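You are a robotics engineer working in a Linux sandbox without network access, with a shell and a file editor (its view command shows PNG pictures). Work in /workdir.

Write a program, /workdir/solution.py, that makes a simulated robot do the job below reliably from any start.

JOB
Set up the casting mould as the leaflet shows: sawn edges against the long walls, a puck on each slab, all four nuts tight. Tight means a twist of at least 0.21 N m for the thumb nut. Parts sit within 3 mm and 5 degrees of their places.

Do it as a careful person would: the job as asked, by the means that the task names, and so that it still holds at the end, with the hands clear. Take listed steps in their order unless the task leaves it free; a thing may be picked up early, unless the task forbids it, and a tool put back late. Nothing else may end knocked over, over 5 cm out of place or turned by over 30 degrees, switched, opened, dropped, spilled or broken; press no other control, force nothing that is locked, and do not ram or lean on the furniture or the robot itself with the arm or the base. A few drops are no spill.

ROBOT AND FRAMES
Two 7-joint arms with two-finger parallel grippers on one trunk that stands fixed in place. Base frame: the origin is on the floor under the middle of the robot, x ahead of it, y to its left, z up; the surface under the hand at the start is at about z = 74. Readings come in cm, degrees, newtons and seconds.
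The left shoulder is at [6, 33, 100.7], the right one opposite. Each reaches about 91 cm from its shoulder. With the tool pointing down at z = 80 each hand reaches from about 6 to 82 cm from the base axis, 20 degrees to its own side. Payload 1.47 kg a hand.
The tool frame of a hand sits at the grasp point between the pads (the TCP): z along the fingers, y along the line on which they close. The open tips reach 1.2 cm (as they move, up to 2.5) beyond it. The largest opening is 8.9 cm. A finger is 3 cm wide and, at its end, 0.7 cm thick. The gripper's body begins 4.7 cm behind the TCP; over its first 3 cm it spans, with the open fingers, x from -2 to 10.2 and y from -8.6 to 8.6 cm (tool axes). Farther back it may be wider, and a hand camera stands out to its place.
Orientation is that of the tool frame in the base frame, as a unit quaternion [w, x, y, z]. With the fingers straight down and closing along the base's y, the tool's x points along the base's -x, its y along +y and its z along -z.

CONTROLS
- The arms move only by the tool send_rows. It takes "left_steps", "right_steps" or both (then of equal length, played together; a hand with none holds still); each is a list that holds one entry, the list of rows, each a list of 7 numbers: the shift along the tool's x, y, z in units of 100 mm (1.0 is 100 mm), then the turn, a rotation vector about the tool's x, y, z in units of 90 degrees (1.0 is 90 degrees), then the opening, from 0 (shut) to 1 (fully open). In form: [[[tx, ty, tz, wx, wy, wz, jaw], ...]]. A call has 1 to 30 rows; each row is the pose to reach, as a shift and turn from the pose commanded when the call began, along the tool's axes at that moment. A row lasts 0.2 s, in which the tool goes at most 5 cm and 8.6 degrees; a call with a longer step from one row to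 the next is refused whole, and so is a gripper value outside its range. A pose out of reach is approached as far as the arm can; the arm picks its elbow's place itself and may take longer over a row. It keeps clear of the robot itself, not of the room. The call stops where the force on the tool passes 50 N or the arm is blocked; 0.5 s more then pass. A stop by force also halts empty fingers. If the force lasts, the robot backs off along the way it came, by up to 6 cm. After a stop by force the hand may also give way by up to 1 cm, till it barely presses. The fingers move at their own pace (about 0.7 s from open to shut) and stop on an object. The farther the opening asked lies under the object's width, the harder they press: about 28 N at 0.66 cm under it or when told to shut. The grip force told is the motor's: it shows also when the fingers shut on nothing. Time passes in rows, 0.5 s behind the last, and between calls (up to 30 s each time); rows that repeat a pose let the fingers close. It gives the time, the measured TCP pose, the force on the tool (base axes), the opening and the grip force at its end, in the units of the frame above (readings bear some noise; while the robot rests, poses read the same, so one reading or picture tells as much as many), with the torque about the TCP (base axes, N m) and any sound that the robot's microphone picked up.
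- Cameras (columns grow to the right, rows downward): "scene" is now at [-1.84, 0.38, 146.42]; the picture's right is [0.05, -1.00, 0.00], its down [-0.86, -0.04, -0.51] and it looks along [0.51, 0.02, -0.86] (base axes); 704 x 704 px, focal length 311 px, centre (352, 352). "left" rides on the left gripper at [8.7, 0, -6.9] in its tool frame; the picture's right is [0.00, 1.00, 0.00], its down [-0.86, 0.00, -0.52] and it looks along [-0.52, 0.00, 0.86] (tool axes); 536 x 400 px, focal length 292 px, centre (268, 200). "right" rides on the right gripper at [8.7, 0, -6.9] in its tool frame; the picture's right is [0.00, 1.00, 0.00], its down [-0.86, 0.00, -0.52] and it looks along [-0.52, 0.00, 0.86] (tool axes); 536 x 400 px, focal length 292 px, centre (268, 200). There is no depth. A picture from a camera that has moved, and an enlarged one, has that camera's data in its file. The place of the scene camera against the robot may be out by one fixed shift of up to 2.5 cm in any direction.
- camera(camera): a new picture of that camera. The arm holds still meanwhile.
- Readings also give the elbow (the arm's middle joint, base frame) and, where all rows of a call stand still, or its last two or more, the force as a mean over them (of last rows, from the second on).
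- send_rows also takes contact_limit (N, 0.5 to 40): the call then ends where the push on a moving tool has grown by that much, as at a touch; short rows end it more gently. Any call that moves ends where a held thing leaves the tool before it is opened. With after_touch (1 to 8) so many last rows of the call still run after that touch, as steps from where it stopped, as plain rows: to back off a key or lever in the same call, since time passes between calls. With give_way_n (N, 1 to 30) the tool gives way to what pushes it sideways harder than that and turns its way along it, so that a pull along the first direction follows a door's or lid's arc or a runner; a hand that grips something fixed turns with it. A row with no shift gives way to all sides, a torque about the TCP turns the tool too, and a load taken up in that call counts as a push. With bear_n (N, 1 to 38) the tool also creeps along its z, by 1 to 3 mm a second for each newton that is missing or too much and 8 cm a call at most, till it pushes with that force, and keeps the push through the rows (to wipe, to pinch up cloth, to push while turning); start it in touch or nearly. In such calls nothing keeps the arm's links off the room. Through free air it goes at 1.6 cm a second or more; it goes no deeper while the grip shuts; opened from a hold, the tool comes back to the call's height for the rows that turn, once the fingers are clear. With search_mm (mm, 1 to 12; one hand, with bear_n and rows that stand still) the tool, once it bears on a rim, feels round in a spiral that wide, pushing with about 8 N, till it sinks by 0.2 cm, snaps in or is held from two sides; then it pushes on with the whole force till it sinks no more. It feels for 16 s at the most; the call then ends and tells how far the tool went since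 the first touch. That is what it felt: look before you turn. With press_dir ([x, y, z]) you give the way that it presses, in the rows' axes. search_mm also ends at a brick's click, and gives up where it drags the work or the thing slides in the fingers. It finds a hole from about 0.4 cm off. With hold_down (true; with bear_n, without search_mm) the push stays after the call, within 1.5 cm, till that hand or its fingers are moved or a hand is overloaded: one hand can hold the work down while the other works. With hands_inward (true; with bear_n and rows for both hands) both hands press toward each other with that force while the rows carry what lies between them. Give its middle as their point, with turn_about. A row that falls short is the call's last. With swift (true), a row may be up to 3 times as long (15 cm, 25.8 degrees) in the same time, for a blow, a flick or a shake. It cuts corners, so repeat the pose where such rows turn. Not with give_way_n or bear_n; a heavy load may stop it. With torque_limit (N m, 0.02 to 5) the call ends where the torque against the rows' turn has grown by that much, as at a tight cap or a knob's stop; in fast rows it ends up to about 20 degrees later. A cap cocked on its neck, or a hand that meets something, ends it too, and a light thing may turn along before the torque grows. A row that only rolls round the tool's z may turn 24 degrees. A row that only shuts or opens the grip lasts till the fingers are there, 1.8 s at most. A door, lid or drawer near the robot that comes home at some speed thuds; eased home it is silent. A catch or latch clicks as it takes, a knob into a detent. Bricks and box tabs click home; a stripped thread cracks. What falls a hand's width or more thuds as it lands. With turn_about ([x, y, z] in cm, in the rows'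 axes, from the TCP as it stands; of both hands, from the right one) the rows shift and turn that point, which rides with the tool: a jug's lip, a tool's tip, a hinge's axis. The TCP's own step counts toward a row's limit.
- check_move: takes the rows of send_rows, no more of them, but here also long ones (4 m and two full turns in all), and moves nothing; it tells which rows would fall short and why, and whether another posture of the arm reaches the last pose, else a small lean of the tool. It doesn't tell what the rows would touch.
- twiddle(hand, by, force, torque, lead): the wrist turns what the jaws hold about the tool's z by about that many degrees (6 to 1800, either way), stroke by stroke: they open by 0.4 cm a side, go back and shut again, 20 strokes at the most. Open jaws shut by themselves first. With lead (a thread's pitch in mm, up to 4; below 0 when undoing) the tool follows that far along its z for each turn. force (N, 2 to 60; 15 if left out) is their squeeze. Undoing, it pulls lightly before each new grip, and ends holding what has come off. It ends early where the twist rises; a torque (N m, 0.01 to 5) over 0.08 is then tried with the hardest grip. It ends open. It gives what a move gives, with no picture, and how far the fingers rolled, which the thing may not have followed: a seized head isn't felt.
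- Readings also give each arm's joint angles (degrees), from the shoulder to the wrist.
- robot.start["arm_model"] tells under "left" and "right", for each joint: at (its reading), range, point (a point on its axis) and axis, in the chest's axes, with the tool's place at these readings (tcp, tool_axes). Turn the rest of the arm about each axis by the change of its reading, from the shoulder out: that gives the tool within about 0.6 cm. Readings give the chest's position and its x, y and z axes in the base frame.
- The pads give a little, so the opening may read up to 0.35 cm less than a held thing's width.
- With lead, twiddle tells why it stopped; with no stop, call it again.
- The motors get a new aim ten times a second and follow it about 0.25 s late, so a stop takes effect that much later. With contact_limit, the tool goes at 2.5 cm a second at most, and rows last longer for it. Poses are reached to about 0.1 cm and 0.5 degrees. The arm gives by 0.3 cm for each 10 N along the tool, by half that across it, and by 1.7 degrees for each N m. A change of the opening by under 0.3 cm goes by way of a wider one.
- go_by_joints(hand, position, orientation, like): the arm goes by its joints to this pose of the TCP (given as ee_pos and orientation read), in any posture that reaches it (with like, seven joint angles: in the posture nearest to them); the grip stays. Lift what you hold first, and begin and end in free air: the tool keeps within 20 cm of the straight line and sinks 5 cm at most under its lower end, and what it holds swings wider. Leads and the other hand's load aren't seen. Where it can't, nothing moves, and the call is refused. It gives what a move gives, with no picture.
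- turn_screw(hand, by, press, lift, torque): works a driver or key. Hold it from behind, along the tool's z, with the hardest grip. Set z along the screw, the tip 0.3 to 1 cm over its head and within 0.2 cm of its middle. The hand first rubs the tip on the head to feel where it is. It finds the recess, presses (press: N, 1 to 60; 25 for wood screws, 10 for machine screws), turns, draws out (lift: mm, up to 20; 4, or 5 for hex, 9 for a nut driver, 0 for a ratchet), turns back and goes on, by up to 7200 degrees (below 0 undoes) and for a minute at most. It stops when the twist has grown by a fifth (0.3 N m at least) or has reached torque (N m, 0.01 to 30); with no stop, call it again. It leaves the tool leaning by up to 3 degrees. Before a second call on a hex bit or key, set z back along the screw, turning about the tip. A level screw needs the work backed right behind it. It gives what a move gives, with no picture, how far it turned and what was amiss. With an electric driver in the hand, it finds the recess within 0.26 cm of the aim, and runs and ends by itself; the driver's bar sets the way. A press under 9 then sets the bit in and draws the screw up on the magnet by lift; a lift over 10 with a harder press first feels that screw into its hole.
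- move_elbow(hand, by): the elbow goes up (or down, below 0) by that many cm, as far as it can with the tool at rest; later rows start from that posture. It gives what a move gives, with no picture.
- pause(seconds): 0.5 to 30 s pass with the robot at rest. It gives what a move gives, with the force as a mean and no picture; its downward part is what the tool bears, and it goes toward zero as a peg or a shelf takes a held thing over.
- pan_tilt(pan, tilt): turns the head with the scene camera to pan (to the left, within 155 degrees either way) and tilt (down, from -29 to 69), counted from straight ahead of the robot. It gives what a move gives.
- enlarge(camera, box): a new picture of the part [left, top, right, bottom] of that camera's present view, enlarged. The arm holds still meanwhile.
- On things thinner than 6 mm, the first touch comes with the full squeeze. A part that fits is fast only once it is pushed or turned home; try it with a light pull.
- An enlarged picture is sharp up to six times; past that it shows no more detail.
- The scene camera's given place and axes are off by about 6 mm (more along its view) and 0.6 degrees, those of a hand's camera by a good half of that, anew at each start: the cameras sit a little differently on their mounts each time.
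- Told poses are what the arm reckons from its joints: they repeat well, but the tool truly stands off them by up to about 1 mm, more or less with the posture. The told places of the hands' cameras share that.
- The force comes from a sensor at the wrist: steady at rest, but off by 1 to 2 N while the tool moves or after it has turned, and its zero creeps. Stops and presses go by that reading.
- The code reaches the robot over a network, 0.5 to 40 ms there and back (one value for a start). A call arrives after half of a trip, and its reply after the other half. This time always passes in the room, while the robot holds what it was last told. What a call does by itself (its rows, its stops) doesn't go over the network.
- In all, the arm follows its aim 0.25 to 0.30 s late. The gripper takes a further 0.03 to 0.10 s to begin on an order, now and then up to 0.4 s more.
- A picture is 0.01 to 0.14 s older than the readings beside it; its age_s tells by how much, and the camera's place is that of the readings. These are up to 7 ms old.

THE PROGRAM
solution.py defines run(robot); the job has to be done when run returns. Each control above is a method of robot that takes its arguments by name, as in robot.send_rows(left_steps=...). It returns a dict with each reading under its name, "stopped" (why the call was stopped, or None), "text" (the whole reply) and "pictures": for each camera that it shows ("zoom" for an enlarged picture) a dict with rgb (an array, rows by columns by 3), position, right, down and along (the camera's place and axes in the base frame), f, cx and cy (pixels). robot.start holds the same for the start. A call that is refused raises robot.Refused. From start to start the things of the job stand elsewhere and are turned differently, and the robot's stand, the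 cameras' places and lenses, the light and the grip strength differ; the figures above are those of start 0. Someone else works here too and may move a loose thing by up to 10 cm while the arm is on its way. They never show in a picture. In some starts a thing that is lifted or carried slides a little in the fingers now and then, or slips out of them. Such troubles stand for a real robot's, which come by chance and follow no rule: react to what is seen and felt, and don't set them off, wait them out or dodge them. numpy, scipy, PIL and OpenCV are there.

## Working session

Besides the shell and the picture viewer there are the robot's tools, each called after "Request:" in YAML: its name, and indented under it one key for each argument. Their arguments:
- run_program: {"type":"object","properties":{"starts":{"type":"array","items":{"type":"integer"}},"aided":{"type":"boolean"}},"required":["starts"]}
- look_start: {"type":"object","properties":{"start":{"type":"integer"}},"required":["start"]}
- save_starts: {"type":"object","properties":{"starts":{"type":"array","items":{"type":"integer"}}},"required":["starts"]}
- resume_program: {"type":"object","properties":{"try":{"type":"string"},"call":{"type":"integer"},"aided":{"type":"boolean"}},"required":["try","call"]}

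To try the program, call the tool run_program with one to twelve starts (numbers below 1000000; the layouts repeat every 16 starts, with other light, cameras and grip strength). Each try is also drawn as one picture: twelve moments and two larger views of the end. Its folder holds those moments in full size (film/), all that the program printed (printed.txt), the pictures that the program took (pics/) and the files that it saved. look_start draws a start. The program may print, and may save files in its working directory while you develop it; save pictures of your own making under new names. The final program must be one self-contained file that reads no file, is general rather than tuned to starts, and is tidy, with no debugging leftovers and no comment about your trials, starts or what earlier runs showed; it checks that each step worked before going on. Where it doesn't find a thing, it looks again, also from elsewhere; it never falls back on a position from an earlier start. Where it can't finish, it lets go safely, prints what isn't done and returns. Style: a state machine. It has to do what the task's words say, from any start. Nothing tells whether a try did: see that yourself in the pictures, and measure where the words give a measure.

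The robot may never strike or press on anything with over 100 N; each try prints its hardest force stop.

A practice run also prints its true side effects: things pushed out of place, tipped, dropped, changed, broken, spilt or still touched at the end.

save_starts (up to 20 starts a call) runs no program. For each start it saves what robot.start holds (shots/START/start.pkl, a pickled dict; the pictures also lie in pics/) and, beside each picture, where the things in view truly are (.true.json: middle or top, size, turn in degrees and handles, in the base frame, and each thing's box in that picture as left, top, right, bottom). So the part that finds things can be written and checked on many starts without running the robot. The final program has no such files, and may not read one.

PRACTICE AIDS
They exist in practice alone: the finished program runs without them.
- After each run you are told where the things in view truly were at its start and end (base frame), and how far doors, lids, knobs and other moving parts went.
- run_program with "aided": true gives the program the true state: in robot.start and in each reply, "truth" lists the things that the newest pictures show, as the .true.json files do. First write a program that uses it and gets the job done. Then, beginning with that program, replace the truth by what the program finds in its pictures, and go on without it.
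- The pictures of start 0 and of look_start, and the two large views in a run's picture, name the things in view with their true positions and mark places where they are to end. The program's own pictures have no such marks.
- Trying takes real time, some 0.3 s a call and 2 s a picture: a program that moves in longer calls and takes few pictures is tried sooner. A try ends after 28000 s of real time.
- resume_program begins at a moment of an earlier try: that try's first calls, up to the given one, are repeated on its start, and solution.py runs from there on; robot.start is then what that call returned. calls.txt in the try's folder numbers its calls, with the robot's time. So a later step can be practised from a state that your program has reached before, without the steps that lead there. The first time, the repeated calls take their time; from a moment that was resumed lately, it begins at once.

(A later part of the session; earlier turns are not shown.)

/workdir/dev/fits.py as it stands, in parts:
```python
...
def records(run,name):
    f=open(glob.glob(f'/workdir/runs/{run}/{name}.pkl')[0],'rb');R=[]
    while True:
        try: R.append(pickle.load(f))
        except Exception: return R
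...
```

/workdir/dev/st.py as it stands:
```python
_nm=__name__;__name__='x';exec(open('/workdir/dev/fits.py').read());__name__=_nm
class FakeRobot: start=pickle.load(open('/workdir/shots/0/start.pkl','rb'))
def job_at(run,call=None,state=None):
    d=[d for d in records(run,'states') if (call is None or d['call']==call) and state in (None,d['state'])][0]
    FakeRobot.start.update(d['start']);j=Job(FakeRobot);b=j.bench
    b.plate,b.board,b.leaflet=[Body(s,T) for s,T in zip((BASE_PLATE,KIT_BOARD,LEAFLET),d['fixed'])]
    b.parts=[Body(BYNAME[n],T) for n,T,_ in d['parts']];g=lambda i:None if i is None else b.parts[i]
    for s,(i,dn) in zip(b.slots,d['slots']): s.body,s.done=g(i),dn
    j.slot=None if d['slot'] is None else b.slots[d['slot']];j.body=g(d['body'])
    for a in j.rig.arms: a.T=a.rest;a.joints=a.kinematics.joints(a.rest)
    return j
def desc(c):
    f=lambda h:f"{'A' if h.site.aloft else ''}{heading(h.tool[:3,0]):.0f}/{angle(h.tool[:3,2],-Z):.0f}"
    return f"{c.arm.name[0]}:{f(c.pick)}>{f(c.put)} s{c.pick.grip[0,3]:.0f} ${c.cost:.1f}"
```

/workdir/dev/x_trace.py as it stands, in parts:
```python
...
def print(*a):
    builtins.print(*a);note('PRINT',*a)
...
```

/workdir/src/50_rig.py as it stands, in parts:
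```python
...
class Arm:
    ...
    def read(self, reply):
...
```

Request:
run_program:
  starts: [34,35,37,38,39,40,41,42,43,44,46,47]

```text
start 34: the program ran to its end; ended at 757 s after 403 calls; force stops 0; side effects: none; picture: runs/017_start34/film.png
truly, at the start (base frame, cm): long mould wall middle [60.9, 52.6, 76.7], turned -16.0 degrees; long mould wall middle [65.5, 41.8, 77.1], turned -180.0 degrees; short mould wall middle [73.5, -28.8, 77.1], turned -90.0 degrees; short mould wall middle [73.6, -38.3, 74.5], turned -88.0 degrees; short mould wall middle [56.2, -35.5, 77.1], turned -101.0 degrees; red live-edge slab middle [58.0, -14.2, 76.3], turned 0.0 degrees; hold-down puck middle [47.8, 8.7, 74.8], turned -52.0 degrees; yellow live-edge slab middle [58.0, -21.7, 76.3], turned 0.0 degrees; hold-down puck middle [57.6, 0.9, 76.2], turned -127.0 degrees; yellow live-edge slab middle [73.0, -14.2, 76.3], turned 0.0 degrees; hold-down puck middle [47.8, -2.4, 75.3], turned 11.0 degrees; red live-edge slab middle [73.0, -21.7, 76.3], turned 0.0 degrees; hold-down puck middle [50.8, -6.5, 76.2], turned 178.0 degrees; clamp bar middle [71.0, 35.5, 77.0], turned -90.0 degrees; clamp bar middle [71.0, 29.5, 77.0], turned -90.0 degrees; thumb nut middle [46.9, 32.6, 75.1], turned -80.0 degrees
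truly, at the end (base frame, cm): long mould wall middle [78.4, 7.1, 82.2], turned 90.0 degrees; long mould wall middle [78.4, 7.1, 78.8], turned 90.0 degrees; short mould wall middle [73.5, -28.8, 77.1], turned -90.0 degrees; short mould wall middle [73.6, -38.3, 74.5], turned -88.0 degrees; short mould wall middle [56.2, -35.5, 77.1], turned -101.0 degrees; red live-edge slab middle [58.0, -14.2, 76.3], turned 0.0 degrees; hold-down puck middle [47.8, 8.7, 74.8], turned -52.0 degrees; yellow live-edge slab middle [58.0, -21.7, 76.3], turned 0.0 degrees; hold-down puck middle [57.6, 0.9, 76.2], turned -127.0 degrees; yellow live-edge slab middle [73.0, -14.2, 76.3], turned 0.0 degrees; hold-down puck middle [47.8, -2.4, 75.3], turned 11.0 degrees; red live-edge slab middle [73.0, -21.7, 76.3], turned 0.0 degrees; hold-down puck middle [50.8, -6.5, 76.2], turned 178.0 degrees; clamp bar middle [71.0, 35.5, 77.0], turned -90.0 degrees; clamp bar middle [71.0, 29.5, 77.0], turned -90.0 degrees; thumb nut middle [46.9, 32.6, 75.1], turned -80.0 degrees
Trouble: the long wall is not seen in the hand as it should be
Trouble: the mould was not found
Trouble: the far long wall is not seen in its place
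Trouble: no long wall is to be seen

start 35: the program ran to its end; ended at 793 s after 420 calls; force stops 0; side effects: mould long1 is still touched; picture: runs/017_start35/film.png
truly, at the start (base frame, cm): long mould wall middle [70.2, 55.4, 75.7], turned 5.0 degrees; long mould wall middle [66.2, 44.6, 77.1], turned 11.0 degrees; short mould wall middle [78.5, -28.8, 77.1], turned -90.0 degrees; short mould wall middle [75.6, -40.9, 75.7], turned -111.0 degrees; short mould wall middle [58.7, -36.0, 77.1], turned -91.0 degrees; red live-edge slab middle [63.0, -14.2, 76.3], turned 0.0 degrees; hold-down puck middle [54.4, 12.3, 76.2], turned -150.0 degrees; yellow live-edge slab middle [59.1, -23.7, 76.3], turned 176.0 degrees; hold-down puck middle [60.8, 8.1, 76.2], turned 47.0 degrees; yellow live-edge slab middle [81.9, -12.9, 76.3], turned -167.0 degrees; hold-down puck middle [58.2, 3.0, 76.2], turned -162.0 degrees; red live-edge slab middle [78.0, -21.7, 76.3], turned 0.0 degrees; hold-down puck middle [51.7, -4.5, 75.2], turned 77.0 degrees; clamp bar middle [76.0, 35.5, 77.0], turned -90.0 degrees; clamp bar middle [76.0, 29.5, 77.0], turned -90.0 degrees; thumb nut middle [62.8, 36.5, 76.5], turned 97.0 degrees
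truly, at the end (base frame, cm): long mould wall middle [83.2, 6.8, 78.8], turned -89.0 degrees; long mould wall middle [83.3, 6.8, 82.2], turned 91.0 degrees; short mould wall middle [78.5, -28.8, 77.1], turned -90.0 degrees; short mould wall middle [75.6, -40.9, 75.7], turned -111.0 degrees; short mould wall middle [58.7, -36.0, 77.1], turned -91.0 degrees; red live-edge slab middle [63.0, -14.2, 76.3], turned 0.0 degrees; hold-down puck middle [54.4, 12.3, 76.2], turned -150.0 degrees; yellow live-edge slab middle [59.1, -23.7, 76.3], turned 176.0 degrees; hold-down puck middle [60.8, 8.1, 76.2], turned 47.0 degrees; yellow live-edge slab middle [81.9, -12.9, 76.3], turned -167.0 degrees; hold-down puck middle [58.2, 3.0, 76.2], turned -162.0 degrees; red live-edge slab middle [78.0, -21.7, 76.3], turned 0.0 degrees; hold-down puck middle [51.7, -4.5, 75.2], turned 77.0 degrees; clamp bar middle [76.0, 35.5, 77.0], turned -90.0 degrees; clamp bar middle [76.0, 29.5, 77.0], turned -90.0 degrees; thumb nut middle [62.8, 36.5, 76.5], turned 97.0 degrees
Trouble: the long wall is not seen in the hand as it should be
Trouble: the mould is not where it was
Trouble: no long wall is to be seen
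Trouble: a move fell short

start 37: the program ran to its end; ended at 581 s after 303 calls; force stops 0; side effects: none; picture: runs/017_start37/film.png
truly, at the start (base frame, cm): long mould wall middle [67.6, 45.1, 75.2], turned -175.0 degrees; long mould wall middle [67.5, 33.0, 77.1], turned 2.0 degrees; short mould wall middle [73.5, -38.8, 77.1], turned -90.0 degrees; short mould wall middle [60.3, -49.5, 75.4], turned 90.0 degrees; short mould wall middle [52.8, -44.7, 77.1], turned -164.0 degrees; red live-edge slab middle [58.0, -24.2, 76.3], turned 0.0 degrees; hold-down puck middle [58.3, 1.3, 76.2], turned -59.0 degrees; yellow live-edge slab middle [58.0, -31.7, 76.3], turned 0.0 degrees; hold-down puck middle [52.4, -1.0, 76.2], turned -146.0 degrees; yellow live-edge slab middle [73.0, -24.2, 76.3], turned 0.0 degrees; hold-down puck middle [51.9, -9.4, 76.2], turned -90.0 degrees; red live-edge slab middle [76.5, -32.4, 76.3], turned -8.0 degrees; hold-down puck middle [47.0, -19.1, 74.8], turned -28.0 degrees; clamp bar middle [71.0, 25.5, 77.0], turned -90.0 degrees; clamp bar middle [71.0, 19.5, 77.0], turned -90.0 degrees; thumb nut middle [47.1, 29.7, 75.1], turned 110.0 degrees
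truly, at the end (base frame, cm): long mould wall middle [67.5, 45.0, 75.2], turned -175.0 degrees; long mould wall middle [78.4, -3.1, 78.8], turned 90.0 degrees; short mould wall middle [73.5, -38.8, 77.1], turned -90.0 degrees; short mould wall middle [60.3, -49.5, 75.4], turned 90.0 degrees; short mould wall middle [52.8, -44.7, 77.1], turned -164.0 degrees; red live-edge slab middle [58.0, -24.2, 76.3], turned 0.0 degrees; hold-down puck middle [58.3, 1.3, 76.2], turned -59.0 degrees; yellow live-edge slab middle [58.0, -31.7, 76.3], turned 0.0 degrees; hold-down puck middle [52.4, -1.0, 76.2], turned -146.0 degrees; yellow live-edge slab middle [73.0, -24.2, 76.3], turned 0.0 degrees; hold-down puck middle [51.9, -9.4, 76.2], turned -90.0 degrees; red live-edge slab middle [76.5, -32.4, 76.3], turned -8.0 degrees; hold-down puck middle [47.0, -19.1, 74.8], turned -28.0 degrees; clamp bar middle [71.0, 25.5, 77.0], turned -90.0 degrees; clamp bar middle [71.0, 19.5, 77.0], turned -90.0 degrees; thumb nut middle [47.1, 29.7, 75.1], turned 110.0 degrees
Trouble: the long wall is not seen in the hand as it should be
Trouble: the mould was not found
Trouble: no free way for the right hand
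Trouble: the mould was not found

start 38: the program ran to its end; ended at 1364 s after 690 calls; force stops 0; side effects: none; picture: runs/017_start38/film.png
truly, at the start (base frame, cm): long mould wall middle [73.8, 50.3, 75.2], turned 175.0 degrees; long mould wall middle [70.5, 36.8, 77.1], turned -180.0 degrees; short mould wall middle [78.5, -33.8, 77.1], turned -90.0 degrees; short mould wall middle [67.9, -43.9, 76.7], turned -180.0 degrees; red live-edge slab middle [67.9, -18.6, 76.3], turned 178.0 degrees; hold-down puck middle [59.9, 3.7, 76.2], turned -41.0 degrees; yellow live-edge slab middle [58.7, -31.5, 76.3], turned 175.0 degrees; hold-down puck middle [55.0, 1.9, 76.2], turned -150.0 degrees; yellow live-edge slab middle [82.1, -18.2, 76.3], turned -179.0 degrees; hold-down puck middle [55.5, -8.3, 76.2], turned 89.0 degrees; red live-edge slab middle [78.0, -26.7, 76.3], turned 0.0 degrees; hold-down puck middle [54.3, -12.3, 76.2], turned -101.0 degrees; clamp bar middle [76.0, 30.5, 77.0], turned -90.0 degrees; clamp bar middle [76.0, 24.5, 77.0], turned -90.0 degrees; thumb nut middle [52.1, 30.0, 75.3], turned 92.0 degrees; thumb nut middle [63.4, 23.4, 76.5], turned 150.0 degrees
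truly, at the end (base frame, cm): long mould wall middle [68.5, 1.9, 78.8], turned 90.0 degrees; long mould wall middle [83.5, 2.0, 78.8], turned 90.0 degrees; short mould wall middle [76.1, 2.0, 78.8], turned -90.0 degrees; short mould wall middle [76.1, -10.6, 78.8], turned 90.0 degrees; short mould wall middle [75.9, 14.5, 78.8], turned -90.0 degrees; red live-edge slab middle [71.9, 8.1, 78.0], turned -90.0 degrees; hold-down puck middle [72.0, -4.3, 79.7], turned -161.0 degrees; yellow live-edge slab middle [80.0, 8.3, 78.0], turned 90.0 degrees; hold-down puck middle [80.1, 8.2, 79.7], turned 0.0 degrees; yellow live-edge slab middle [71.9, -4.3, 78.0], turned -90.0 degrees; hold-down puck middle [72.0, 8.2, 79.7], turned -136.0 degrees; red live-edge slab middle [80.1, -4.3, 78.0], turned 90.0 degrees; clamp bar middle [75.9, 8.2, 81.1], turned -90.0 degrees; clamp bar middle [75.9, -4.3, 81.1], turned -90.0 degrees; thumb nut middle [68.6, -4.3, 82.8], turned -60.0 degrees; thumb nut middle [68.6, 8.2, 83.5], turned 150.0 degrees
Not done: far left thumb nut, far right thumb nut, near left thumb nut

start 39: the program ran to its end; ended at 1981 s after 1020 calls; force stops 0; side effects: none; picture: runs/017_start39/film.png
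truly, at the start (base frame, cm): long mould wall middle [65.5, 37.5, 77.1], turned 180.0 degrees; long mould wall middle [65.5, 31.8, 77.1], turned 180.0 degrees; short mould wall middle [66.9, -49.9, 75.3], turned -90.0 degrees; short mould wall middle [46.5, -42.8, 74.5], turned 5.0 degrees; red live-edge slab middle [58.0, -24.2, 76.3], turned 0.0 degrees; hold-down puck middle [57.2, 1.0, 76.2], turned 157.0 degrees; yellow live-edge slab middle [58.6, -35.6, 76.3], turned 159.0 degrees; hold-down puck middle [46.6, -1.7, 75.2], turned -88.0 degrees; yellow live-edge slab middle [75.3, -22.7, 76.3], turned 14.0 degrees; hold-down puck middle [50.5, -10.4, 76.2], turned -136.0 degrees; red live-edge slab middle [73.0, -31.7, 76.3], turned 0.0 degrees; hold-down puck middle [47.6, -15.3, 74.8], turned -170.0 degrees; clamp bar middle [75.7, 24.7, 77.0], turned -111.0 degrees; clamp bar middle [74.5, 15.6, 76.0], turned -89.0 degrees; thumb nut middle [58.4, 24.7, 76.5], turned -61.0 degrees; thumb nut middle [58.7, 17.1, 76.5], turned 97.0 degrees
truly, at the end (base frame, cm): long mould wall middle [78.5, -3.0, 78.8], turned 90.0 degrees; long mould wall middle [63.6, -3.0, 78.8], turned -90.0 degrees; short mould wall middle [70.9, 9.5, 78.8], turned -90.0 degrees; short mould wall middle [71.1, -2.9, 78.8], turned -90.0 degrees; short mould wall middle [71.1, -15.5, 78.8], turned 90.0 degrees; red live-edge slab middle [66.9, 3.3, 78.0], turned -90.0 degrees; hold-down puck middle [75.2, -9.2, 79.7], turned -128.0 degrees; yellow live-edge slab middle [67.0, -9.2, 78.0], turned -90.0 degrees; hold-down puck middle [66.9, -9.2, 79.7], turned -170.0 degrees; yellow live-edge slab middle [75.1, 3.2, 78.0], turned 90.0 degrees; hold-down puck middle [75.2, 3.2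, 79.7], turned 14.0 degrees; red live-edge slab middle [75.0, -9.1, 78.0], turned 90.0 degrees; hold-down puck middle [66.9, 3.3, 79.7], turned -170.0 degrees; clamp bar middle [71.0, -9.3, 81.1], turned -91.0 degrees; clamp bar middle [71.0, 3.3, 81.1], turned -90.0 degrees; thumb nut middle [63.6, 3.3, 83.5], turned -79.0 degrees
Trouble: stopped in row 15 (right hand): the held thing left the tool; the commanded pose is now the measured one
Trouble: the left hand did not get the yellow slab
Trouble: stopped in row 8 (right hand): the held thing left the tool; the commanded pose is now the measured one
Not done: far left thumb nut, near left thumb nut, near right thumb nut

start 40: the program ran to its end; ended at 458 s after 255 calls; force stops 0; side effects: none; picture: runs/017_start40/film.png
truly, at the start (base frame, cm): long mould wall middle [70.5, 47.5, 77.1], turned -180.0 degrees; long mould wall middle [70.5, 41.8, 77.1], turned -180.0 degrees; short mould wall middle [78.5, -28.8, 77.1], turned -90.0 degrees; short mould wall middle [79.1, -35.4, 77.1], turned 89.0 degrees; short mould wall middle [57.8, -40.0, 74.5], turned -108.0 degrees; red live-edge slab middle [63.0, -14.2, 76.3], turned 0.0 degrees; hold-down puck middle [55.0, 10.1, 76.2], turned -17.0 degrees; yellow live-edge slab middle [60.3, -24.6, 76.3], turned -162.0 degrees; hold-down puck middle [56.0, 3.0, 76.2], turned -75.0 degrees; yellow live-edge slab middle [78.0, -14.2, 76.3], turned 0.0 degrees; hold-down puck middle [60.7, -3.2, 76.2], turned -101.0 degrees; red live-edge slab middle [78.0, -21.7, 76.3], turned 0.0 degrees; hold-down puck middle [54.2, -10.9, 76.2], turned -7.0 degrees; clamp bar middle [76.0, 35.5, 77.0], turned -90.0 degrees; clamp bar middle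 [76.0, 29.5, 77.0], turned -90.0 degrees; thumb nut middle [62.2, 31.6, 76.5], turned 156.0 degrees
truly, at the end (base frame, cm): long mould wall middle [70.5, 47.5, 77.1], turned -180.0 degrees; long mould wall middle [70.5, 41.8, 77.1], turned -180.0 degrees; short mould wall middle [78.5, -28.8, 77.1], turned -90.0 degrees; short mould wall middle [79.1, -35.4, 77.1], turned 89.0 degrees; short mould wall middle [57.8, -40.0, 74.5], turned -108.0 degrees; red live-edge slab middle [63.0, -14.2, 76.3], turned 0.0 degrees; hold-down puck middle [55.0, 10.1, 76.2], turned -17.0 degrees; yellow live-edge slab middle [60.3, -24.6, 76.3], turned -162.0 degrees; hold-down puck middle [56.0, 3.0, 76.2], turned -75.0 degrees; yellow live-edge slab middle [78.0, -14.2, 76.3], turned 0.0 degrees; hold-down puck middle [60.7, -3.2, 76.2], turned -101.0 degrees; red live-edge slab middle [78.0, -21.7, 76.3], turned 0.0 degrees; hold-down puck middle [54.2, -10.9, 76.2], turned -7.0 degrees; clamp bar middle [76.0, 35.5, 77.0], turned -90.0 degrees; clamp bar middle [76.0, 29.5, 77.0], turned -90.0 degrees; thumb nut middle [62.2, 31.6, 76.5], turned 156.0 degrees
Trouble: the long wall is not where it was
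Trouble: the long wall is not where it was
Trouble: the long wall is not where it was
Trouble: the long wall is not where it was

start 41: the program ran to its end; ended at 1847 s after 971 calls; force stops 0; side effects: none; picture: runs/017_start41/film.png
truly, at the start (base frame, cm): long mould wall middle [70.4, 47.0, 76.6], turned -45.0 degrees; long mould wall middle [70.5, 31.8, 77.1], turned -180.0 degrees; short mould wall middle [78.5, -38.8, 77.1], turned -90.0 degrees; short mould wall middle [70.0, -51.1, 75.7], turned -62.0 degrees; short mould wall middle [58.6, -46.9, 77.0], turned -167.0 degrees; red live-edge slab middle [58.4, -21.5, 76.3], turned 90.0 degrees; hold-down puck middle [53.0, 2.0, 75.2], turned -85.0 degrees; yellow live-edge slab middle [63.1, -35.0, 76.3], turned 0.0 degrees; hold-down puck middle [52.8, -6.2, 75.4], turned 101.0 degrees; yellow live-edge slab middle [78.0, -24.2, 76.3], turned 0.0 degrees; hold-down puck middle [54.8, -12.2, 76.2], turned -37.0 degrees; red live-edge slab middle [78.0, -31.7, 76.3], turned 0.0 degrees; hold-down puck middle [52.8, -18.7, 75.3], turned 98.0 degrees; clamp bar middle [76.0, 25.5, 77.0], turned -90.0 degrees; clamp bar middle [76.0, 19.5, 77.0], turned -90.0 degrees; thumb nut middle [51.9, 28.4, 75.3], turned 153.0 degrees
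truly, at the end (base frame, cm): long mould wall middle [69.0, -2.9, 78.8], turned -91.0 degrees; long mould wall middle [83.8, -3.1, 78.8], turned 89.0 degrees; short mould wall middle [76.1, -15.4, 78.8], turned -91.0 degrees; short mould wall middle [76.3, -3.0, 78.8], turned -91.0 degrees; short mould wall middle [76.6, 9.5, 78.8], turned -91.0 degrees; red live-edge slab middle [80.2, -9.3, 78.0], turned 89.0 degrees; hold-down puck middle [72.2, -9.2, 79.7], turned 99.0 degrees; yellow live-edge slab middle [72.3, -9.1, 78.0], turned -91.0 degrees; hold-down puck middle [72.4, 3.2, 79.7], turned -80.0 degrees; yellow live-edge slab middle [80.4, 3.2, 78.0], turned 89.0 degrees; red live-edge slab middle [72.5, 3.2, 78.0], turned -91.0 degrees; clamp bar middle [76.5, 3.2, 81.1], turned -91.0 degrees; clamp bar middle [76.3, -9.3, 81.1], turned -91.0 degrees; thumb nut middle [68.8, -9.1, 83.5], turned -78.0 degrees; thumb nut middle [69.0, 3.4, 82.8], turned 168.0 degrees; thumb nut middle [83.8, 3.2, 83.5], turned -61.0 degrees
Trouble: the red slab slipped out of the fingers
Trouble: the far left thumb nut does not catch
Trouble: the mould is not where it was
Not done: far left thumb nut, far right thumb nut, near right thumb nut

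start 42: the program ran to its end; ended at 1793 s after 957 calls; force stops 0; side effects: none; picture: runs/017_start42/film.png
truly, at the start (base frame, cm): long mould wall middle [74.4, 30.7, 77.1], turned 1.0 degrees; long mould wall middle [65.5, 26.8, 77.1], turned -180.0 degrees; short mould wall middle [73.5, -43.8, 77.1], turned -90.0 degrees; short mould wall middle [68.2, -54.7, 76.6], turned -13.0 degrees; short mould wall middle [59.5, -53.4, 76.7], turned 151.0 degrees; red live-edge slab middle [58.0, -29.2, 76.3], turned 0.0 degrees; hold-down puck middle [49.4, -7.4, 76.2], turned -173.0 degrees; yellow live-edge slab middle [58.0, -36.7, 76.3], turned 0.0 degrees; hold-down puck middle [58.1, -11.4, 76.2], turned 76.0 degrees; yellow live-edge slab middle [73.0, -29.2, 76.3], turned 0.0 degrees; hold-down puck middle [46.9, -15.8, 74.8], turned -110.0 degrees; red live-edge slab middle [73.0, -36.7, 76.3], turned 0.0 degrees; hold-down puck middle [51.1, -23.9, 76.2], turned 73.0 degrees; clamp bar middle [71.0, 20.5, 77.0], turned -90.0 degrees; clamp bar middle [71.0, 14.5, 77.0], turned -90.0 degrees; thumb nut middle [54.0, 20.5, 76.5], turned -90.0 degrees
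truly, at the end (base frame, cm): long mould wall middle [63.6, -7.9, 78.8], turned -90.0 degrees; long mould wall middle [78.5, -8.1, 78.8], turned 90.0 degrees; short mould wall middle [71.0, -20.5, 78.8], turned -91.0 degrees; short mould wall middle [71.0, -8.0, 78.8], turned 89.0 degrees; short mould wall middle [71.1, 4.5, 78.8], turned 89.0 degrees; red live-edge slab middle [75.1, -14.3, 78.0], turned 90.0 degrees; hold-down puck middle [75.1, -1.9, 79.7], turned -24.0 degrees; yellow live-edge slab middle [67.0, -14.2, 78.0], turned -90.0 degrees; hold-down puck middle [67.0, -1.8, 79.7], turned -89.0 degrees; yellow live-edge slab middle [75.1, -1.7, 78.0], turned 90.0 degrees; red live-edge slab middle [67.0, -1.7, 78.0], turned -90.0 degrees; clamp bar middle [71.1, -1.8, 81.1], turned -90.0 degrees; clamp bar middle [71.1, -14.3, 81.1], turned -90.0 degrees; thumb nut middle [63.6, -14.2, 83.5], turned -90.0 degrees; thumb nut middle [78.4, -14.3, 83.5], turned -54.0 degrees; thumb nut middle [78.5, -1.8, 82.8], turned 124.0 degrees
Not done: far right thumb nut, near left thumb nut, near right thumb nut

start 43: the program ran to its end; ended at 641 s after 348 calls; force stops 0; side effects: none; picture: runs/017_start43/film.png
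truly, at the start (base frame, cm): long mould wall middle [67.9, 45.3, 77.1], turned 13.0 degrees; long mould wall middle [65.5, 36.8, 77.1], turned 180.0 degrees; short mould wall middle [73.5, -33.8, 77.1], turned -90.0 degrees; short mould wall middle [83.2, -37.5, 75.7], turned -5.0 degrees; short mould wall middle [56.6, -45.5, 74.5], turned 96.0 degrees; red live-edge slab middle [54.6, -17.6, 76.3], turned -175.0 degrees; hold-down puck middle [52.7, 9.4, 76.2], turned 72.0 degrees; yellow live-edge slab middle [58.3, -29.4, 76.3], turned 18.0 degrees; hold-down puck middle [49.6, 1.8, 76.2], turned -95.0 degrees; yellow live-edge slab middle [73.0, -19.2, 76.3], turned 0.0 degrees; hold-down puck middle [49.8, -4.7, 76.2], turned 69.0 degrees; red live-edge slab middle [73.0, -26.7, 76.3], turned 0.0 degrees; hold-down puck middle [54.0, -12.5, 76.2], turned -90.0 degrees; clamp bar middle [71.0, 30.5, 77.0], turned -90.0 degrees; clamp bar middle [71.0, 24.5, 77.0], turned -90.0 degrees; thumb nut middle [49.2, 28.3, 76.5], turned 107.0 degrees
truly, at the end (base frame, cm): long mould wall middle [64.9, 2.3, 78.8], turned 91.0 degrees; long mould wall middle [77.9, 2.0, 78.8], turned 90.0 degrees; short mould wall middle [73.5, -33.8, 77.1], turned -90.0 degrees; short mould wall middle [83.2, -37.5, 75.7], turned -5.0 degrees; short mould wall middle [56.6, -45.5, 74.5], turned 96.0 degrees; red live-edge slab middle [54.6, -17.6, 76.3], turned -175.0 degrees; hold-down puck middle [52.7, 9.4, 76.2], turned 72.0 degrees; yellow live-edge slab middle [58.3, -29.4, 76.3], turned 18.0 degrees; hold-down puck middle [49.6, 1.8, 76.2], turned -95.0 degrees; yellow live-edge slab middle [73.0, -19.2, 76.3], turned 0.0 degrees; hold-down puck middle [49.8, -4.7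, 76.2], turned 68.0 degrees; red live-edge slab middle [73.0, -26.7, 76.3], turned 0.0 degrees; hold-down puck middle [54.0, -12.5, 76.2], turned -90.0 degrees; clamp bar middle [71.0, 30.5, 77.0], turned -90.0 degrees; clamp bar middle [71.0, 24.5, 77.0], turned -90.0 degrees; thumb nut middle [49.2, 28.3, 76.5], turned 107.0 degrees
Trouble: the long wall is not seen in the hand as it should be
Trouble: the long wall is not seen in the hand as it should be
Trouble: the mould was not found
Trouble: the mould was not found

start 44: the program ran to its end; ended at 1057 s after 556 calls; force stops 0; side effects: none; picture: runs/017_start44/film.png
truly, at the start (base frame, cm): long mould wall middle [66.5, 35.0, 77.1], turned -14.0 degrees; long mould wall middle [60.5, 26.8, 77.1], turned -180.0 degrees; short mould wall middle [68.5, -43.8, 77.1], turned -90.0 degrees; short mould wall middle [63.4, -53.2, 76.8], turned -168.0 degrees; short mould wall middle [53.9, -53.8, 76.7], turned 29.0 degrees; red live-edge slab middle [53.0, -29.2, 76.3], turned 0.0 degrees; hold-down puck middle [42.6, -1.5, 74.8], turned 8.0 degrees; yellow live-edge slab middle [53.0, -36.7, 76.3], turned 0.0 degrees; hold-down puck middle [49.2, -7.1, 76.2], turned -130.0 degrees; yellow live-edge slab middle [68.0, -29.2, 76.3], turned 0.0 degrees; hold-down puck middle [52.3, -15.5, 76.2], turned -92.0 degrees; red live-edge slab middle [75.4, -37.2, 76.3], turned -168.0 degrees; hold-down puck middle [41.7, -28.7, 75.2], turned 107.0 degrees; clamp bar middle [66.0, 20.5, 77.0], turned -90.0 degrees; clamp bar middle [66.0, 14.5, 77.0], turned -90.0 degrees; thumb nut middle [51.6, 17.9, 76.5], turned 89.0 degrees
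truly, at the end (base frame, cm): long mould wall middle [58.5, -7.9, 78.8], turned -90.0 degrees; long mould wall middle [73.5, -8.0, 78.8], turned 90.0 degrees; short mould wall middle [65.9, -20.4, 78.8], turned -90.0 degrees; short mould wall middle [65.9, 4.5, 78.8], turned 90.0 degrees; short mould wall middle [66.0, -8.0, 78.8], turned -90.0 degrees; red live-edge slab middle [70.0, -14.1, 78.0], turned 90.0 degrees; hold-down puck middle [61.9, -1.7, 79.7], turned 9.0 degrees; yellow live-edge slab middle [61.9, -14.2, 78.0], turned -90.0 degrees; hold-down puck middle [70.2, -1.7, 79.7], turned 35.0 degrees; yellow live-edge slab middle [70.0, -1.8, 78.0], turned 90.0 degrees; hold-down puck middle [70.1, -14.2, 79.7], turned -32.0 degrees; red live-edge slab middle [61.9, -1.7, 78.0], turned -90.0 degrees; hold-down puck middle [41.7, -28.7, 75.2], turned 107.0 degrees; clamp bar middle [66.0, 20.5, 77.0], turned -90.0 degrees; clamp bar middle [66.0, 14.5, 77.0], turned -90.0 degrees; thumb nut middle [51.6, 17.9, 76.5], turned 89.0 degrees
Trouble: no free way for the left hand
Trouble: no free way for the left hand
Trouble: no free way for the left hand
Trouble: no free way for the left hand

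start 46: the program ran to its end; ended at 1227 s after 647 calls; force stops 0; side effects: none; picture: runs/017_start46/film.png
truly, at the start (base frame, cm): long mould wall middle [60.5, 37.5, 77.1], turned -180.0 degrees; long mould wall middle [62.2, 30.2, 77.1], turned -1.0 degrees; short mould wall middle [68.5, -38.8, 77.1], turned -90.0 degrees; short mould wall middle [61.4, -50.4, 75.3], turned 90.0 degrees; short mould wall middle [52.5, -41.0, 77.1], turned -90.0 degrees; red live-edge slab middle [53.0, -24.2, 76.3], turned 0.0 degrees; hold-down puck middle [45.1, 4.8, 76.2], turned 86.0 degrees; yellow live-edge slab middle [50.1, -32.2, 76.3], turned 153.0 degrees; hold-down puck middle [41.3, -1.1, 74.8], turned 141.0 degrees; yellow live-edge slab middle [69.8, -24.0, 76.3], turned -3.0 degrees; hold-down puck middle [53.4, -13.4, 76.2], turned 46.0 degrees; red live-edge slab middle [66.9, -32.8, 76.3], turned -6.0 degrees; hold-down puck middle [46.6, -19.1, 76.2], turned 9.0 degrees; clamp bar middle [66.0, 25.5, 77.0], turned -90.0 degrees; clamp bar middle [66.0, 19.5, 77.0], turned -90.0 degrees; thumb nut middle [53.4, 25.4, 76.5], turned 76.0 degrees
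truly, at the end (base frame, cm): long mould wall middle [73.4, -3.0, 78.8], turned 90.0 degrees; long mould wall middle [58.5, -3.0, 78.8], turned -90.0 degrees; short mould wall middle [66.1, 9.5, 78.8], turned -90.0 degrees; short mould wall middle [65.9, -15.5, 78.8], turned 90.0 degrees; short mould wall middle [66.0, -3.0, 78.8], turned -90.0 degrees; red live-edge slab middle [61.9, 3.4, 78.0], turned -90.0 degrees; yellow live-edge slab middle [70.0, 3.4, 78.0], turned 90.0 degrees; hold-down puck middle [61.9, -9.3, 79.7], turned 141.0 degrees; yellow live-edge slab middle [61.9, -9.2, 78.0], turned -90.0 degrees; hold-down puck middle [61.9, 3.2, 79.7], turned 45.0 degrees; red live-edge slab middle [70.0, -9.3, 78.0], turned 90.0 degrees; clamp bar middle [66.0, 3.2, 81.1], turned -90.0 degrees; clamp bar middle [66.0, -9.3, 81.1], turned -90.0 degrees; thumb nut middle [73.4, 3.2, 82.8], turned 179.0 degrees; thumb nut middle [58.5, -9.3, 83.5], turned -125.0 degrees; thumb nut middle [73.3, -9.3, 83.5], turned 136.0 degrees
Not done: far right thumb nut, near left thumb nut, near right thumb nut

start 47: the program ran to its end; ended at 1492 s after 769 calls; force stops 0; side effects: none; picture: runs/017_start47/film.png
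truly, at the start (base frame, cm): long mould wall middle [70.5, 37.5, 77.1], turned -180.0 degrees; long mould wall middle [70.5, 31.8, 77.1], turned -180.0 degrees; short mould wall middle [78.5, -38.8, 77.1], turned -90.0 degrees; short mould wall middle [78.5, -51.1, 76.4], turned 133.0 degrees; short mould wall middle [56.3, -49.4, 74.5], turned 63.0 degrees; red live-edge slab middle [63.0, -24.2, 76.3], turned 0.0 degrees; hold-down puck middle [51.3, -1.0, 74.8], turned 66.0 degrees; yellow live-edge slab middle [63.0, -31.7, 76.3], turned 0.0 degrees; hold-down puck middle [57.4, -10.7, 76.2], turned -124.0 degrees; yellow live-edge slab middle [78.0, -24.2, 76.3], turned 0.0 degrees; hold-down puck middle [52.8, -12.7, 74.8], turned -143.0 degrees; red live-edge slab middle [78.0, -31.7, 76.3], turned 0.0 degrees; hold-down puck middle [63.1, -15.9, 76.2], turned 107.0 degrees; clamp bar middle [76.0, 25.5, 77.0], turned -90.0 degrees; clamp bar middle [76.0, 19.5, 77.0], turned -90.0 degrees; thumb nut middle [52.3, 27.6, 75.3], turned 105.0 degrees
truly, at the end (base frame, cm): long mould wall middle [83.3, -3.0, 78.8], turned 90.0 degrees; long mould wall middle [68.4, -3.0, 78.8], turned -90.0 degrees; short mould wall middle [75.8, -3.0, 78.8], turned -90.0 degrees; short mould wall middle [75.9, 9.5, 78.8], turned 90.0 degrees; short mould wall middle [75.9, -15.6, 78.8], turned 90.0 degrees; red live-edge slab middle [71.8, 3.3, 78.0], turned -90.0 degrees; hold-down puck middle [80.0, -9.2, 79.7], turned -99.0 degrees; yellow live-edge slab middle [71.8, -9.4, 78.0], turned -90.0 degrees; yellow live-edge slab middle [79.9, 3.2, 78.0], turned 90.0 degrees; hold-down puck middle [71.8, -9.2, 79.7], turned -129.0 degrees; red live-edge slab middle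 [79.9, -9.3, 78.0], turned 90.0 degrees; clamp bar middle [75.8, 3.2, 81.1], turned -90.0 degrees; clamp bar middle [75.8, -9.3, 81.1], turned -90.0 degrees; thumb nut middle [68.4, -9.2, 83.5], turned -49.0 degrees; thumb nut middle [83.3, 3.3, 83.5], turned 57.0 degrees; thumb nut middle [68.5, 3.3, 82.8], turned 68.0 degrees
Trouble: no free way for the left hand
Not done: far left thumb nut, far right thumb nut, near right thumb nut
```

```bash
cd /workdir; for k in 34 35 37 40 43; do dev/sm 017_start$k | head -5 | cut -c1-200; grep -m1 " plate \[" runs/017_start$k/trace.txt | cut -c1-70;  done; cat > dev/t45.py <<'E'
exec(open('/workdir/dev/st.py').read())
for p in sorted(glob.glob(f'/workdir/runs/{sys.argv[1]}_*')):
    run=os.path.basename(p);d=[d for d in records(run,'states') if d['state']=='choose'][0]
    print(run[9:],*[' '.join(f'{x:.1f}' for x in m)+' |' for m,_ in d['cams']],round(np.mean([s for _,_,s in d['parts']]),2),len(d['parts']))
E
python3 dev/t45.py 017
```

```text
== 017_start34 [surv#7] m94w
#54 84s flwall l:0/15>-90/15 s0 $0.7 98 89 [down] 93 97 [ands] m86w 85w m69wv24 20w(2.2)v24
  !!#97 the long wall is not seen in the hand as it should be [put_#97] [surv#113] m51wv26 m43wv26 m51wv26
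  !!#158 the mould was not found [put_#158] [surv#158] m58wv41
#224 417s flwall l:-16/11>90/0 s0 $0.8 95 90 [down] 93 97 [ands] m72w 85w m70w 57w(1.8)v68 m68wv70 88w(1.2) m80w 26v72
#54 84s plate [70.99  7.11 77.04  0.    0.    0.11] leaf [87.37  7.82 
== 017_start35 [surv#7] m96w
#53 83s flwall l:5/15>-90/15 s0 $1.0 86 84 [down] 84 86 [ands] m83w 73w m73w 13w(1.1)v24
  !!#91 the long wall is not seen in the hand as it should be [put_#91] [surv#108] m57wv26
#195 370s flwall l:11/0>90/0 s3 $2.2 53(0.8)v53 [seek#201]
#212 399s flwall l:10/0>90/0 s0 $2.4 96 93 [down] 93 98 [ands] m80w 87w(0.3) m52w(0.3)v63
#53 83s plate [76.    6.92 77.06  0.01 -0.   -0.05] leaf [95.97  6.07 
== 017_start37 [surv#7] m95w
#56 91s flwall l:2/0>90/0 s3 $1.9 93 94 [down] 94 97 [ands] m79w 83w m57wv24 10wv24
  !!#99 the long wall is not seen in the hand as it should be [put_#99] [surv#116] m52wv26 m36w(0.3)v26 m52wv26
  !!#162 the mould was not found [put_#162] [surv#162] m58wv41
#230 444s flwall l:5/0>A65/0 s3 $0.9 r:A37/90>90/28 s-3 $1.4 96 87 [over]
#56 91s plate [70.95 -2.94 77.08  0.   -0.01  0.1 ] leaf [ 89.35  -2.8
== 017_start40 [surv#7] m95w
#51 81s flwall l:-0/15>-90/15 s0 $1.0 00v18 [seek#54]
  !!#65 the long wall is not where it was [put_#65] [surv#68] m80w
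#115 199s flwall l:-0/28>-90/28 s1 $1.3 00v37 [seek#118]
  !!#129 the long wall is not where it was [put_#129] [surv#132] m80w
#51 81s plate [75.97  6.96 77.08  0.    0.01 -0.08] leaf [95.23  4.57 
== 017_start43 [surv#7] m94w
#54 87s flwall l:-0/15>-90/15 s0 $0.8 96 92 [down] 93 98 [ands] m90w 83w m78w 07w(0.5)v24
  !!#92 the long wall is not seen in the hand as it should be [put_#92] [surv#109] m58wv26
#175 344s flwall l:13/0>90/0 s0 $0.9 96 94 [down] 93 97 [ands] m75w 83w m75w 58w(1.8)v53 m56wv55 45w(2.9)v55
  !!#234 the long wall is not seen in the hand as it should be [put_#234] [surv#251] m49w(0.5)v57 m41wv57 m49w(0.5)v57
#54 87s plate [70.99  1.98 77.06  0.01 -0.01  0.04] leaf [88.16  4.49 
34 -0.8 2.2 0.9 0.2 -0.2 -0.7 0.1 0.0 -0.0 | -0.0 0.1 0.4 0.4 -0.3 0.2 0.4 0.1 -0.2 | -0.3 0.3 -0.2 -0.1 -0.2 0.1 0.6 0.4 0.2 | 0.9 19
35 -0.3 0.7 2.1 0.3 -0.1 0.1 -0.1 0.1 -0.0 | 0.4 0.2 -0.4 -0.2 -0.0 -0.4 0.8 0.2 -0.2 | -0.0 -0.1 0.8 -0.2 -0.0 -0.1 0.5 0.2 -0.3 | 0.92 19
37 0.2 1.7 0.1 0.1 0.5 -0.2 0.4 0.1 -0.1 | 0.2 0.1 -0.2 0.4 0.3 -0.2 0.5 -0.1 -0.2 | 0.2 -0.0 0.3 0.3 -0.1 -0.0 0.0 0.0 0.0 | 0.91 19
38 -1.7 0.2 1.9 0.6 -0.0 0.0 0.3 0.1 -0.1 | 0.0 0.2 -0.2 0.3 0.1 0.0 0.6 0.0 -0.4 | -0.0 0.1 0.3 0.3 0.6 -0.4 0.6 0.1 -0.2 | 0.93 19
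39 0.7 1.1 0.9 -0.1 0.4 -0.1 0.2 0.1 -0.3 | -0.3 -0.4 -0.2 -0.1 0.4 0.2 0.1 0.2 -0.1 | -0.1 -0.1 -0.2 -0.1 0.2 0.5 0.4 0.1 -0.2 | 0.92 19
40 -0.9 2.2 0.6 0.5 0.3 0.4 0.9 0.1 -0.1 | 0.1 0.1 -0.8 0.2 0.4 -0.1 -0.5 -0.3 -0.0 | 0.1 0.1 -0.0 0.3 -0.1 -0.2 0.2 0.0 -0.1 | 0.92 19
41 0.3 0.5 0.5 0.2 0.4 0.1 0.2 0.2 -0.1 | -0.3 0.0 -0.5 0.2 -0.0 0.1 0.5 0.4 0.0 | -0.1 0.1 0.1 0.3 0.3 -0.3 0.3 0.3 -0.2 | 0.89 19
42 1.1 0.9 1.6 0.2 -0.0 0.2 0.2 0.2 -0.1 | 0.3 0.1 0.3 0.3 0.2 -0.1 0.7 0.1 -0.3 | 0.2 -0.1 1.1 0.2 0.1 0.1 0.7 -0.1 -0.2 | 0.9 19
43 1.0 1.8 0.8 0.2 0.2 -0.2 0.5 0.1 -0.1 | -0.0 -0.0 0.5 0.3 0.2 -0.4 0.8 0.1 -0.2 | 0.0 -0.1 -0.3 -0.2 -0.0 -0.0 0.3 0.2 0.0 | 0.9 19
44 -0.2 1.0 0.4 0.0 0.3 -0.3 0.1 0.1 -0.0 | 0.2 -0.2 0.3 -0.1 -0.5 -0.3 0.7 0.1 -0.2 | -0.0 0.0 0.3 0.0 0.1 0.1 0.1 0.1 -0.1 | 0.92 19
46 -0.2 1.3 1.3 0.3 0.2 -0.0 -0.0 0.0 0.2 | -0.0 0.0 0.1 0.2 -0.2 -0.4 0.9 0.0 -0.4 | 0.0 0.2 -0.1 -0.1 -0.5 0.2 0.4 0.0 -0.1 | 0.91 19
47 1.5 1.2 1.8 0.3 -0.0 -0.4 0.3 0.1 -0.1 | 0.2 -0.1 0.0 0.2 -0.1 -0.1 0.8 0.2 -0.1 | 0.2 -0.3 -0.1 0.3 -0.3 0.1 0.2 -0.0 -0.1 | 0.9 18
```

```bash
cd /workdir && W=150 dev/tr 017_start43 76 100 | cut -c1-160; S=1 python3 dev/fits.py 017_start43 22,24,25 017_start40 18
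```

```text
#76 148s > l go_by_joints {'hand': 'left'} p [67.93 19.35 92.9 ] f [0.2 -0.5 0.3] t [0.07 0.05 0.02] gap 0.0 21.2
#77 149s > l 7r p [67.91 19.57 83.88] f [0.3 -0.3 -0.2] t [0.01 0.02 0.01] gap 0.0 21.3
#78 151s > r 2r p [35.98 -49.07 101.67] f [0. -0.1 0.7] t [0.05 -0.05 -0.01] gap 0.0 22.6
#79 153s > r go_by_joints {'hand': 'right'} p [67.89 -15.43 92.88] f [0. 0.1 0.8] t [-0.07 -0.01 -0.02] gap 0.0 22.9
#80 155s > r 7r p [67.93 -15.55 83.93] f [-0.1 0.1 0.6] t [-0.05 -0.04 -0.01] gap 0.0 22.9
#81 158s > l 10r L5 p [67.95 18.93 80.42] f [0.2 -0.2 0.1] t [0.04 0.02 -0.01] gap 0.0 21.1
#81 158s > r 10r L5 p [67.9 -14.94 80.44] f [0.3 0.2 0 ] t [-0.01 0.03 0 ] gap 0.0 23.0
#82 160s > l 6r {'hands_inward': True, 'bear_n': 12} p [68.14 18.45 80.47] f [0.4 11.1 0.6] t [0.12 0.02 0.05] gap 0.0 21.1
#82 160s > r 6r {'hands_inward': True, 'bear_n': 12} p [68.01 -14.5 80.47] f [0. -10.8 1. ] t [-0.07 0.02 -0.05] gap 0.0 22.7
#83 166s > l 19r {'contact_limit': 15, 'hands_inward': True, 'bear_n': 12} p [75.2 18.43 86.93] f [-0.1 11.6 -1. ] t [0.13 -0.02 0.06] gap 0.0 21.0
#83 166s > r 19r {'contact_limit': 15, 'hands_inward': True, 'bear_n': 12} p [75.26 -14.48 86.89] f [0.2 -11.7 -1.1] t [-0.1 0.03 -0.05] gap 0.0 22.4
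#84 166s > view 22 left
#85 166s > view 23 right
#85 166s track base plate 1 v [22, 23] 0.90 d [-0.04 0.03 0 0. 0 -0.08]
#85 166s track long wall 1 v [22, 23] 0.83 d [0.12 0.03 0.14 0.25 -0.2 0.38]
#86 170s > l 9r {'contact_limit': 5, 'hands_inward': True, 'bear_n': 12} p [77.58 18.48 86.21] f [0.3 11.8 -1.1] t [0.12 0.01 0.04] gap 0.0 21.1
#86 170s > r 9r {'contact_limit': 5, 'hands_inward': True, 'bear_n': 12} p [77.43 -14.47 86.39] f [0. -11.7 -1. ] t [-0.13 0.03 -0.06] gap 0.0 22.7
#87 171s > l 4r {'hands_inward': True, 'bear_n': 12} p [77.63 18.46 86.12] f [0. 11.9 -1. ] t [0.13 -0.02 0.06] gap 0.0 20.8
#87 171s > r 4r {'hands_inward': True, 'bear_n': 12} p [77.31 -14.49 86.37] f [-0.2 -12. -1.1] t [-0.08 -0.02 -0.05] gap 0.0 22.2
#88 174s > l 16r {'contact_limit': 2.5, 'hands_inward': True, 'bear_n': 12} p [77.55 18.29 85.46] f [0.3 -0.2 0.2] t [0.02 0.03 -0.01] gap 0.0 22.0 st
#88 174s > r 16r {'contact_limit': 2.5, 'hands_inward': True, 'bear_n': 12} p [77.28 -14.29 85.58] f [0.1 0.3 -0.2] t [-0.02 -0.02 -0.03] gap 0.0 22.7
#89 175s > l 2r {'contact_limit': 15, 'hands_inward': True, 'bear_n': 12} p [77.55 17.44 86.4 ] f [0.1 0.2 -0.1] t [-0.01 0 -0.03] gap 0.0 20.8
#89 175s > r 2r {'contact_limit': 15, 'hands_inward': True, 'bear_n': 12} p [77.33 -13.5 86.57] f [0. 0.1 0 ] t [-0.02 -0.02 -0.02] gap 0.0 22.2
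#90 177s > l 6r {'contact_limit': 15, 'hands_inward': True, 'bear_n': 12} p [74.95 13.32 86.95] f [0.1 0.1 0 ] t [-0.01 0 -0.02] gap 0.0 21.1
#90 177s > r 6r {'contact_limit': 15, 'hands_inward': True, 'bear_n': 12} p [74.83 -9.21 86.94] f [0.1 0.1 0 ] t [-0.02 -0.01 -0.02] gap 0.0 22.8
#91 177s > view 24 left
#92 177s > view 25 right
#92 177s track base plate 1 v [24, 25] 0.78 d [0.03 0 0 0 0 0.07]
#92 177s track long wall 1 v [24, 25] 0.07 d [0.39 0.32 0.12 -1.3 -5.23 0.6 ]
#92 177s PRINT Trouble: the long wall is not seen in the hand as it should be
#92 177s STATE put_back far long wall wall 305 cpu 27
#95 186s > l 11r {'contact_limit': 15, 'hands_inward': True, 'bear_n': 12} p [67.67 4.88 86.98] f [0.2 -0.3 0.1] t [0.05 0.03 0 ] gap 0.0 21.7
#95 186s > r 11r {'contact_limit': 15, 'hands_inward': True, 'bear_n': 12} p [67.52 -1.65 86.74] f [0.2 0 -0.1] t [0.01 0.01 0.01] gap 0.0 22.4
#96 187s > l 21r {'contact_limit': 6, 'hands_inward': True, 'bear_n': 12} p [67.75 4.02 86.06] f [0.1 0 0.4] t [0.04 0.04 -0.01] gap 0.0 21.2 stopped 
#96 187s > r 21r {'contact_limit': 6, 'hands_inward': True, 'bear_n': 12} p [67.72 -0.64 85.85] f [-0.2 0.5 0.2] t [-0.07 -0.02 -0.04] gap 0.0 22.8 st
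#97 188s > l 18r {'contact_limit': 6, 'hands_inward': True, 'bear_n': 12} p [68. 4.04 85.57] f [0.7 0.2 -0.2] t [0.01 0.03 -0.01] gap 0.0 21.4 stopped
#97 188s > r 18r {'contact_limit': 6, 'hands_inward': True, 'bear_n': 12} p [67.99 -0.62 85.5 ] f [-0.4 -0.8 0.1] t [0. -0.01 0.04] gap 0.0 22.3 stopp
#98 189s > l 17r {'contact_limit': 6, 'hands_inward': True, 'bear_n': 12} p [68.07 4.08 85.26] f [0.1 0.5 -0.2] t [-0.03 -0.01 -0.03] gap 0.0 20.9 sto
#98 189s > r 17r {'contact_limit': 6, 'hands_inward': True, 'bear_n': 12} p [68.06 -0.66 85.14] f [0.3 -0.9 -0.2] t [0.05 0.02 0.04] gap 0.0 23.1 stop
#99 190s > l 16r {'contact_limit': 6, 'hands_inward': True, 'bear_n': 12} p [68.14 4.03 84.93] f [0.4 0 0. ] t [0.02 0.03 -0.02] gap 0.0 21.0 stopped 
#99 190s > r 16r {'contact_limit': 6, 'hands_inward': True, 'bear_n': 12} p [68.19 -0.66 84.82] f [0.1 -0.2 -0.3] t [0.02 -0.02 -0.01] gap 0.0 23.1 st
#100 191s > l 15r {'contact_limit': 6, 'hands_inward': True, 'bear_n': 12} p [68.25 4.07 84.53] f [-0.2 0.7 0.4] t [-0.01 0.02 -0.05] gap 0.0 21.4 sto
#100 191s > r 15r {'contact_limit': 6, 'hands_inward': True, 'bear_n': 12} p [68.3 -0.67 84.44] f [0.7 -0.6 -0.5] t [0.06 0.03 0.02] gap 0.0 22.5 stop
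#100 191s STATE let_go far long wall wall 325 cpu 27
```

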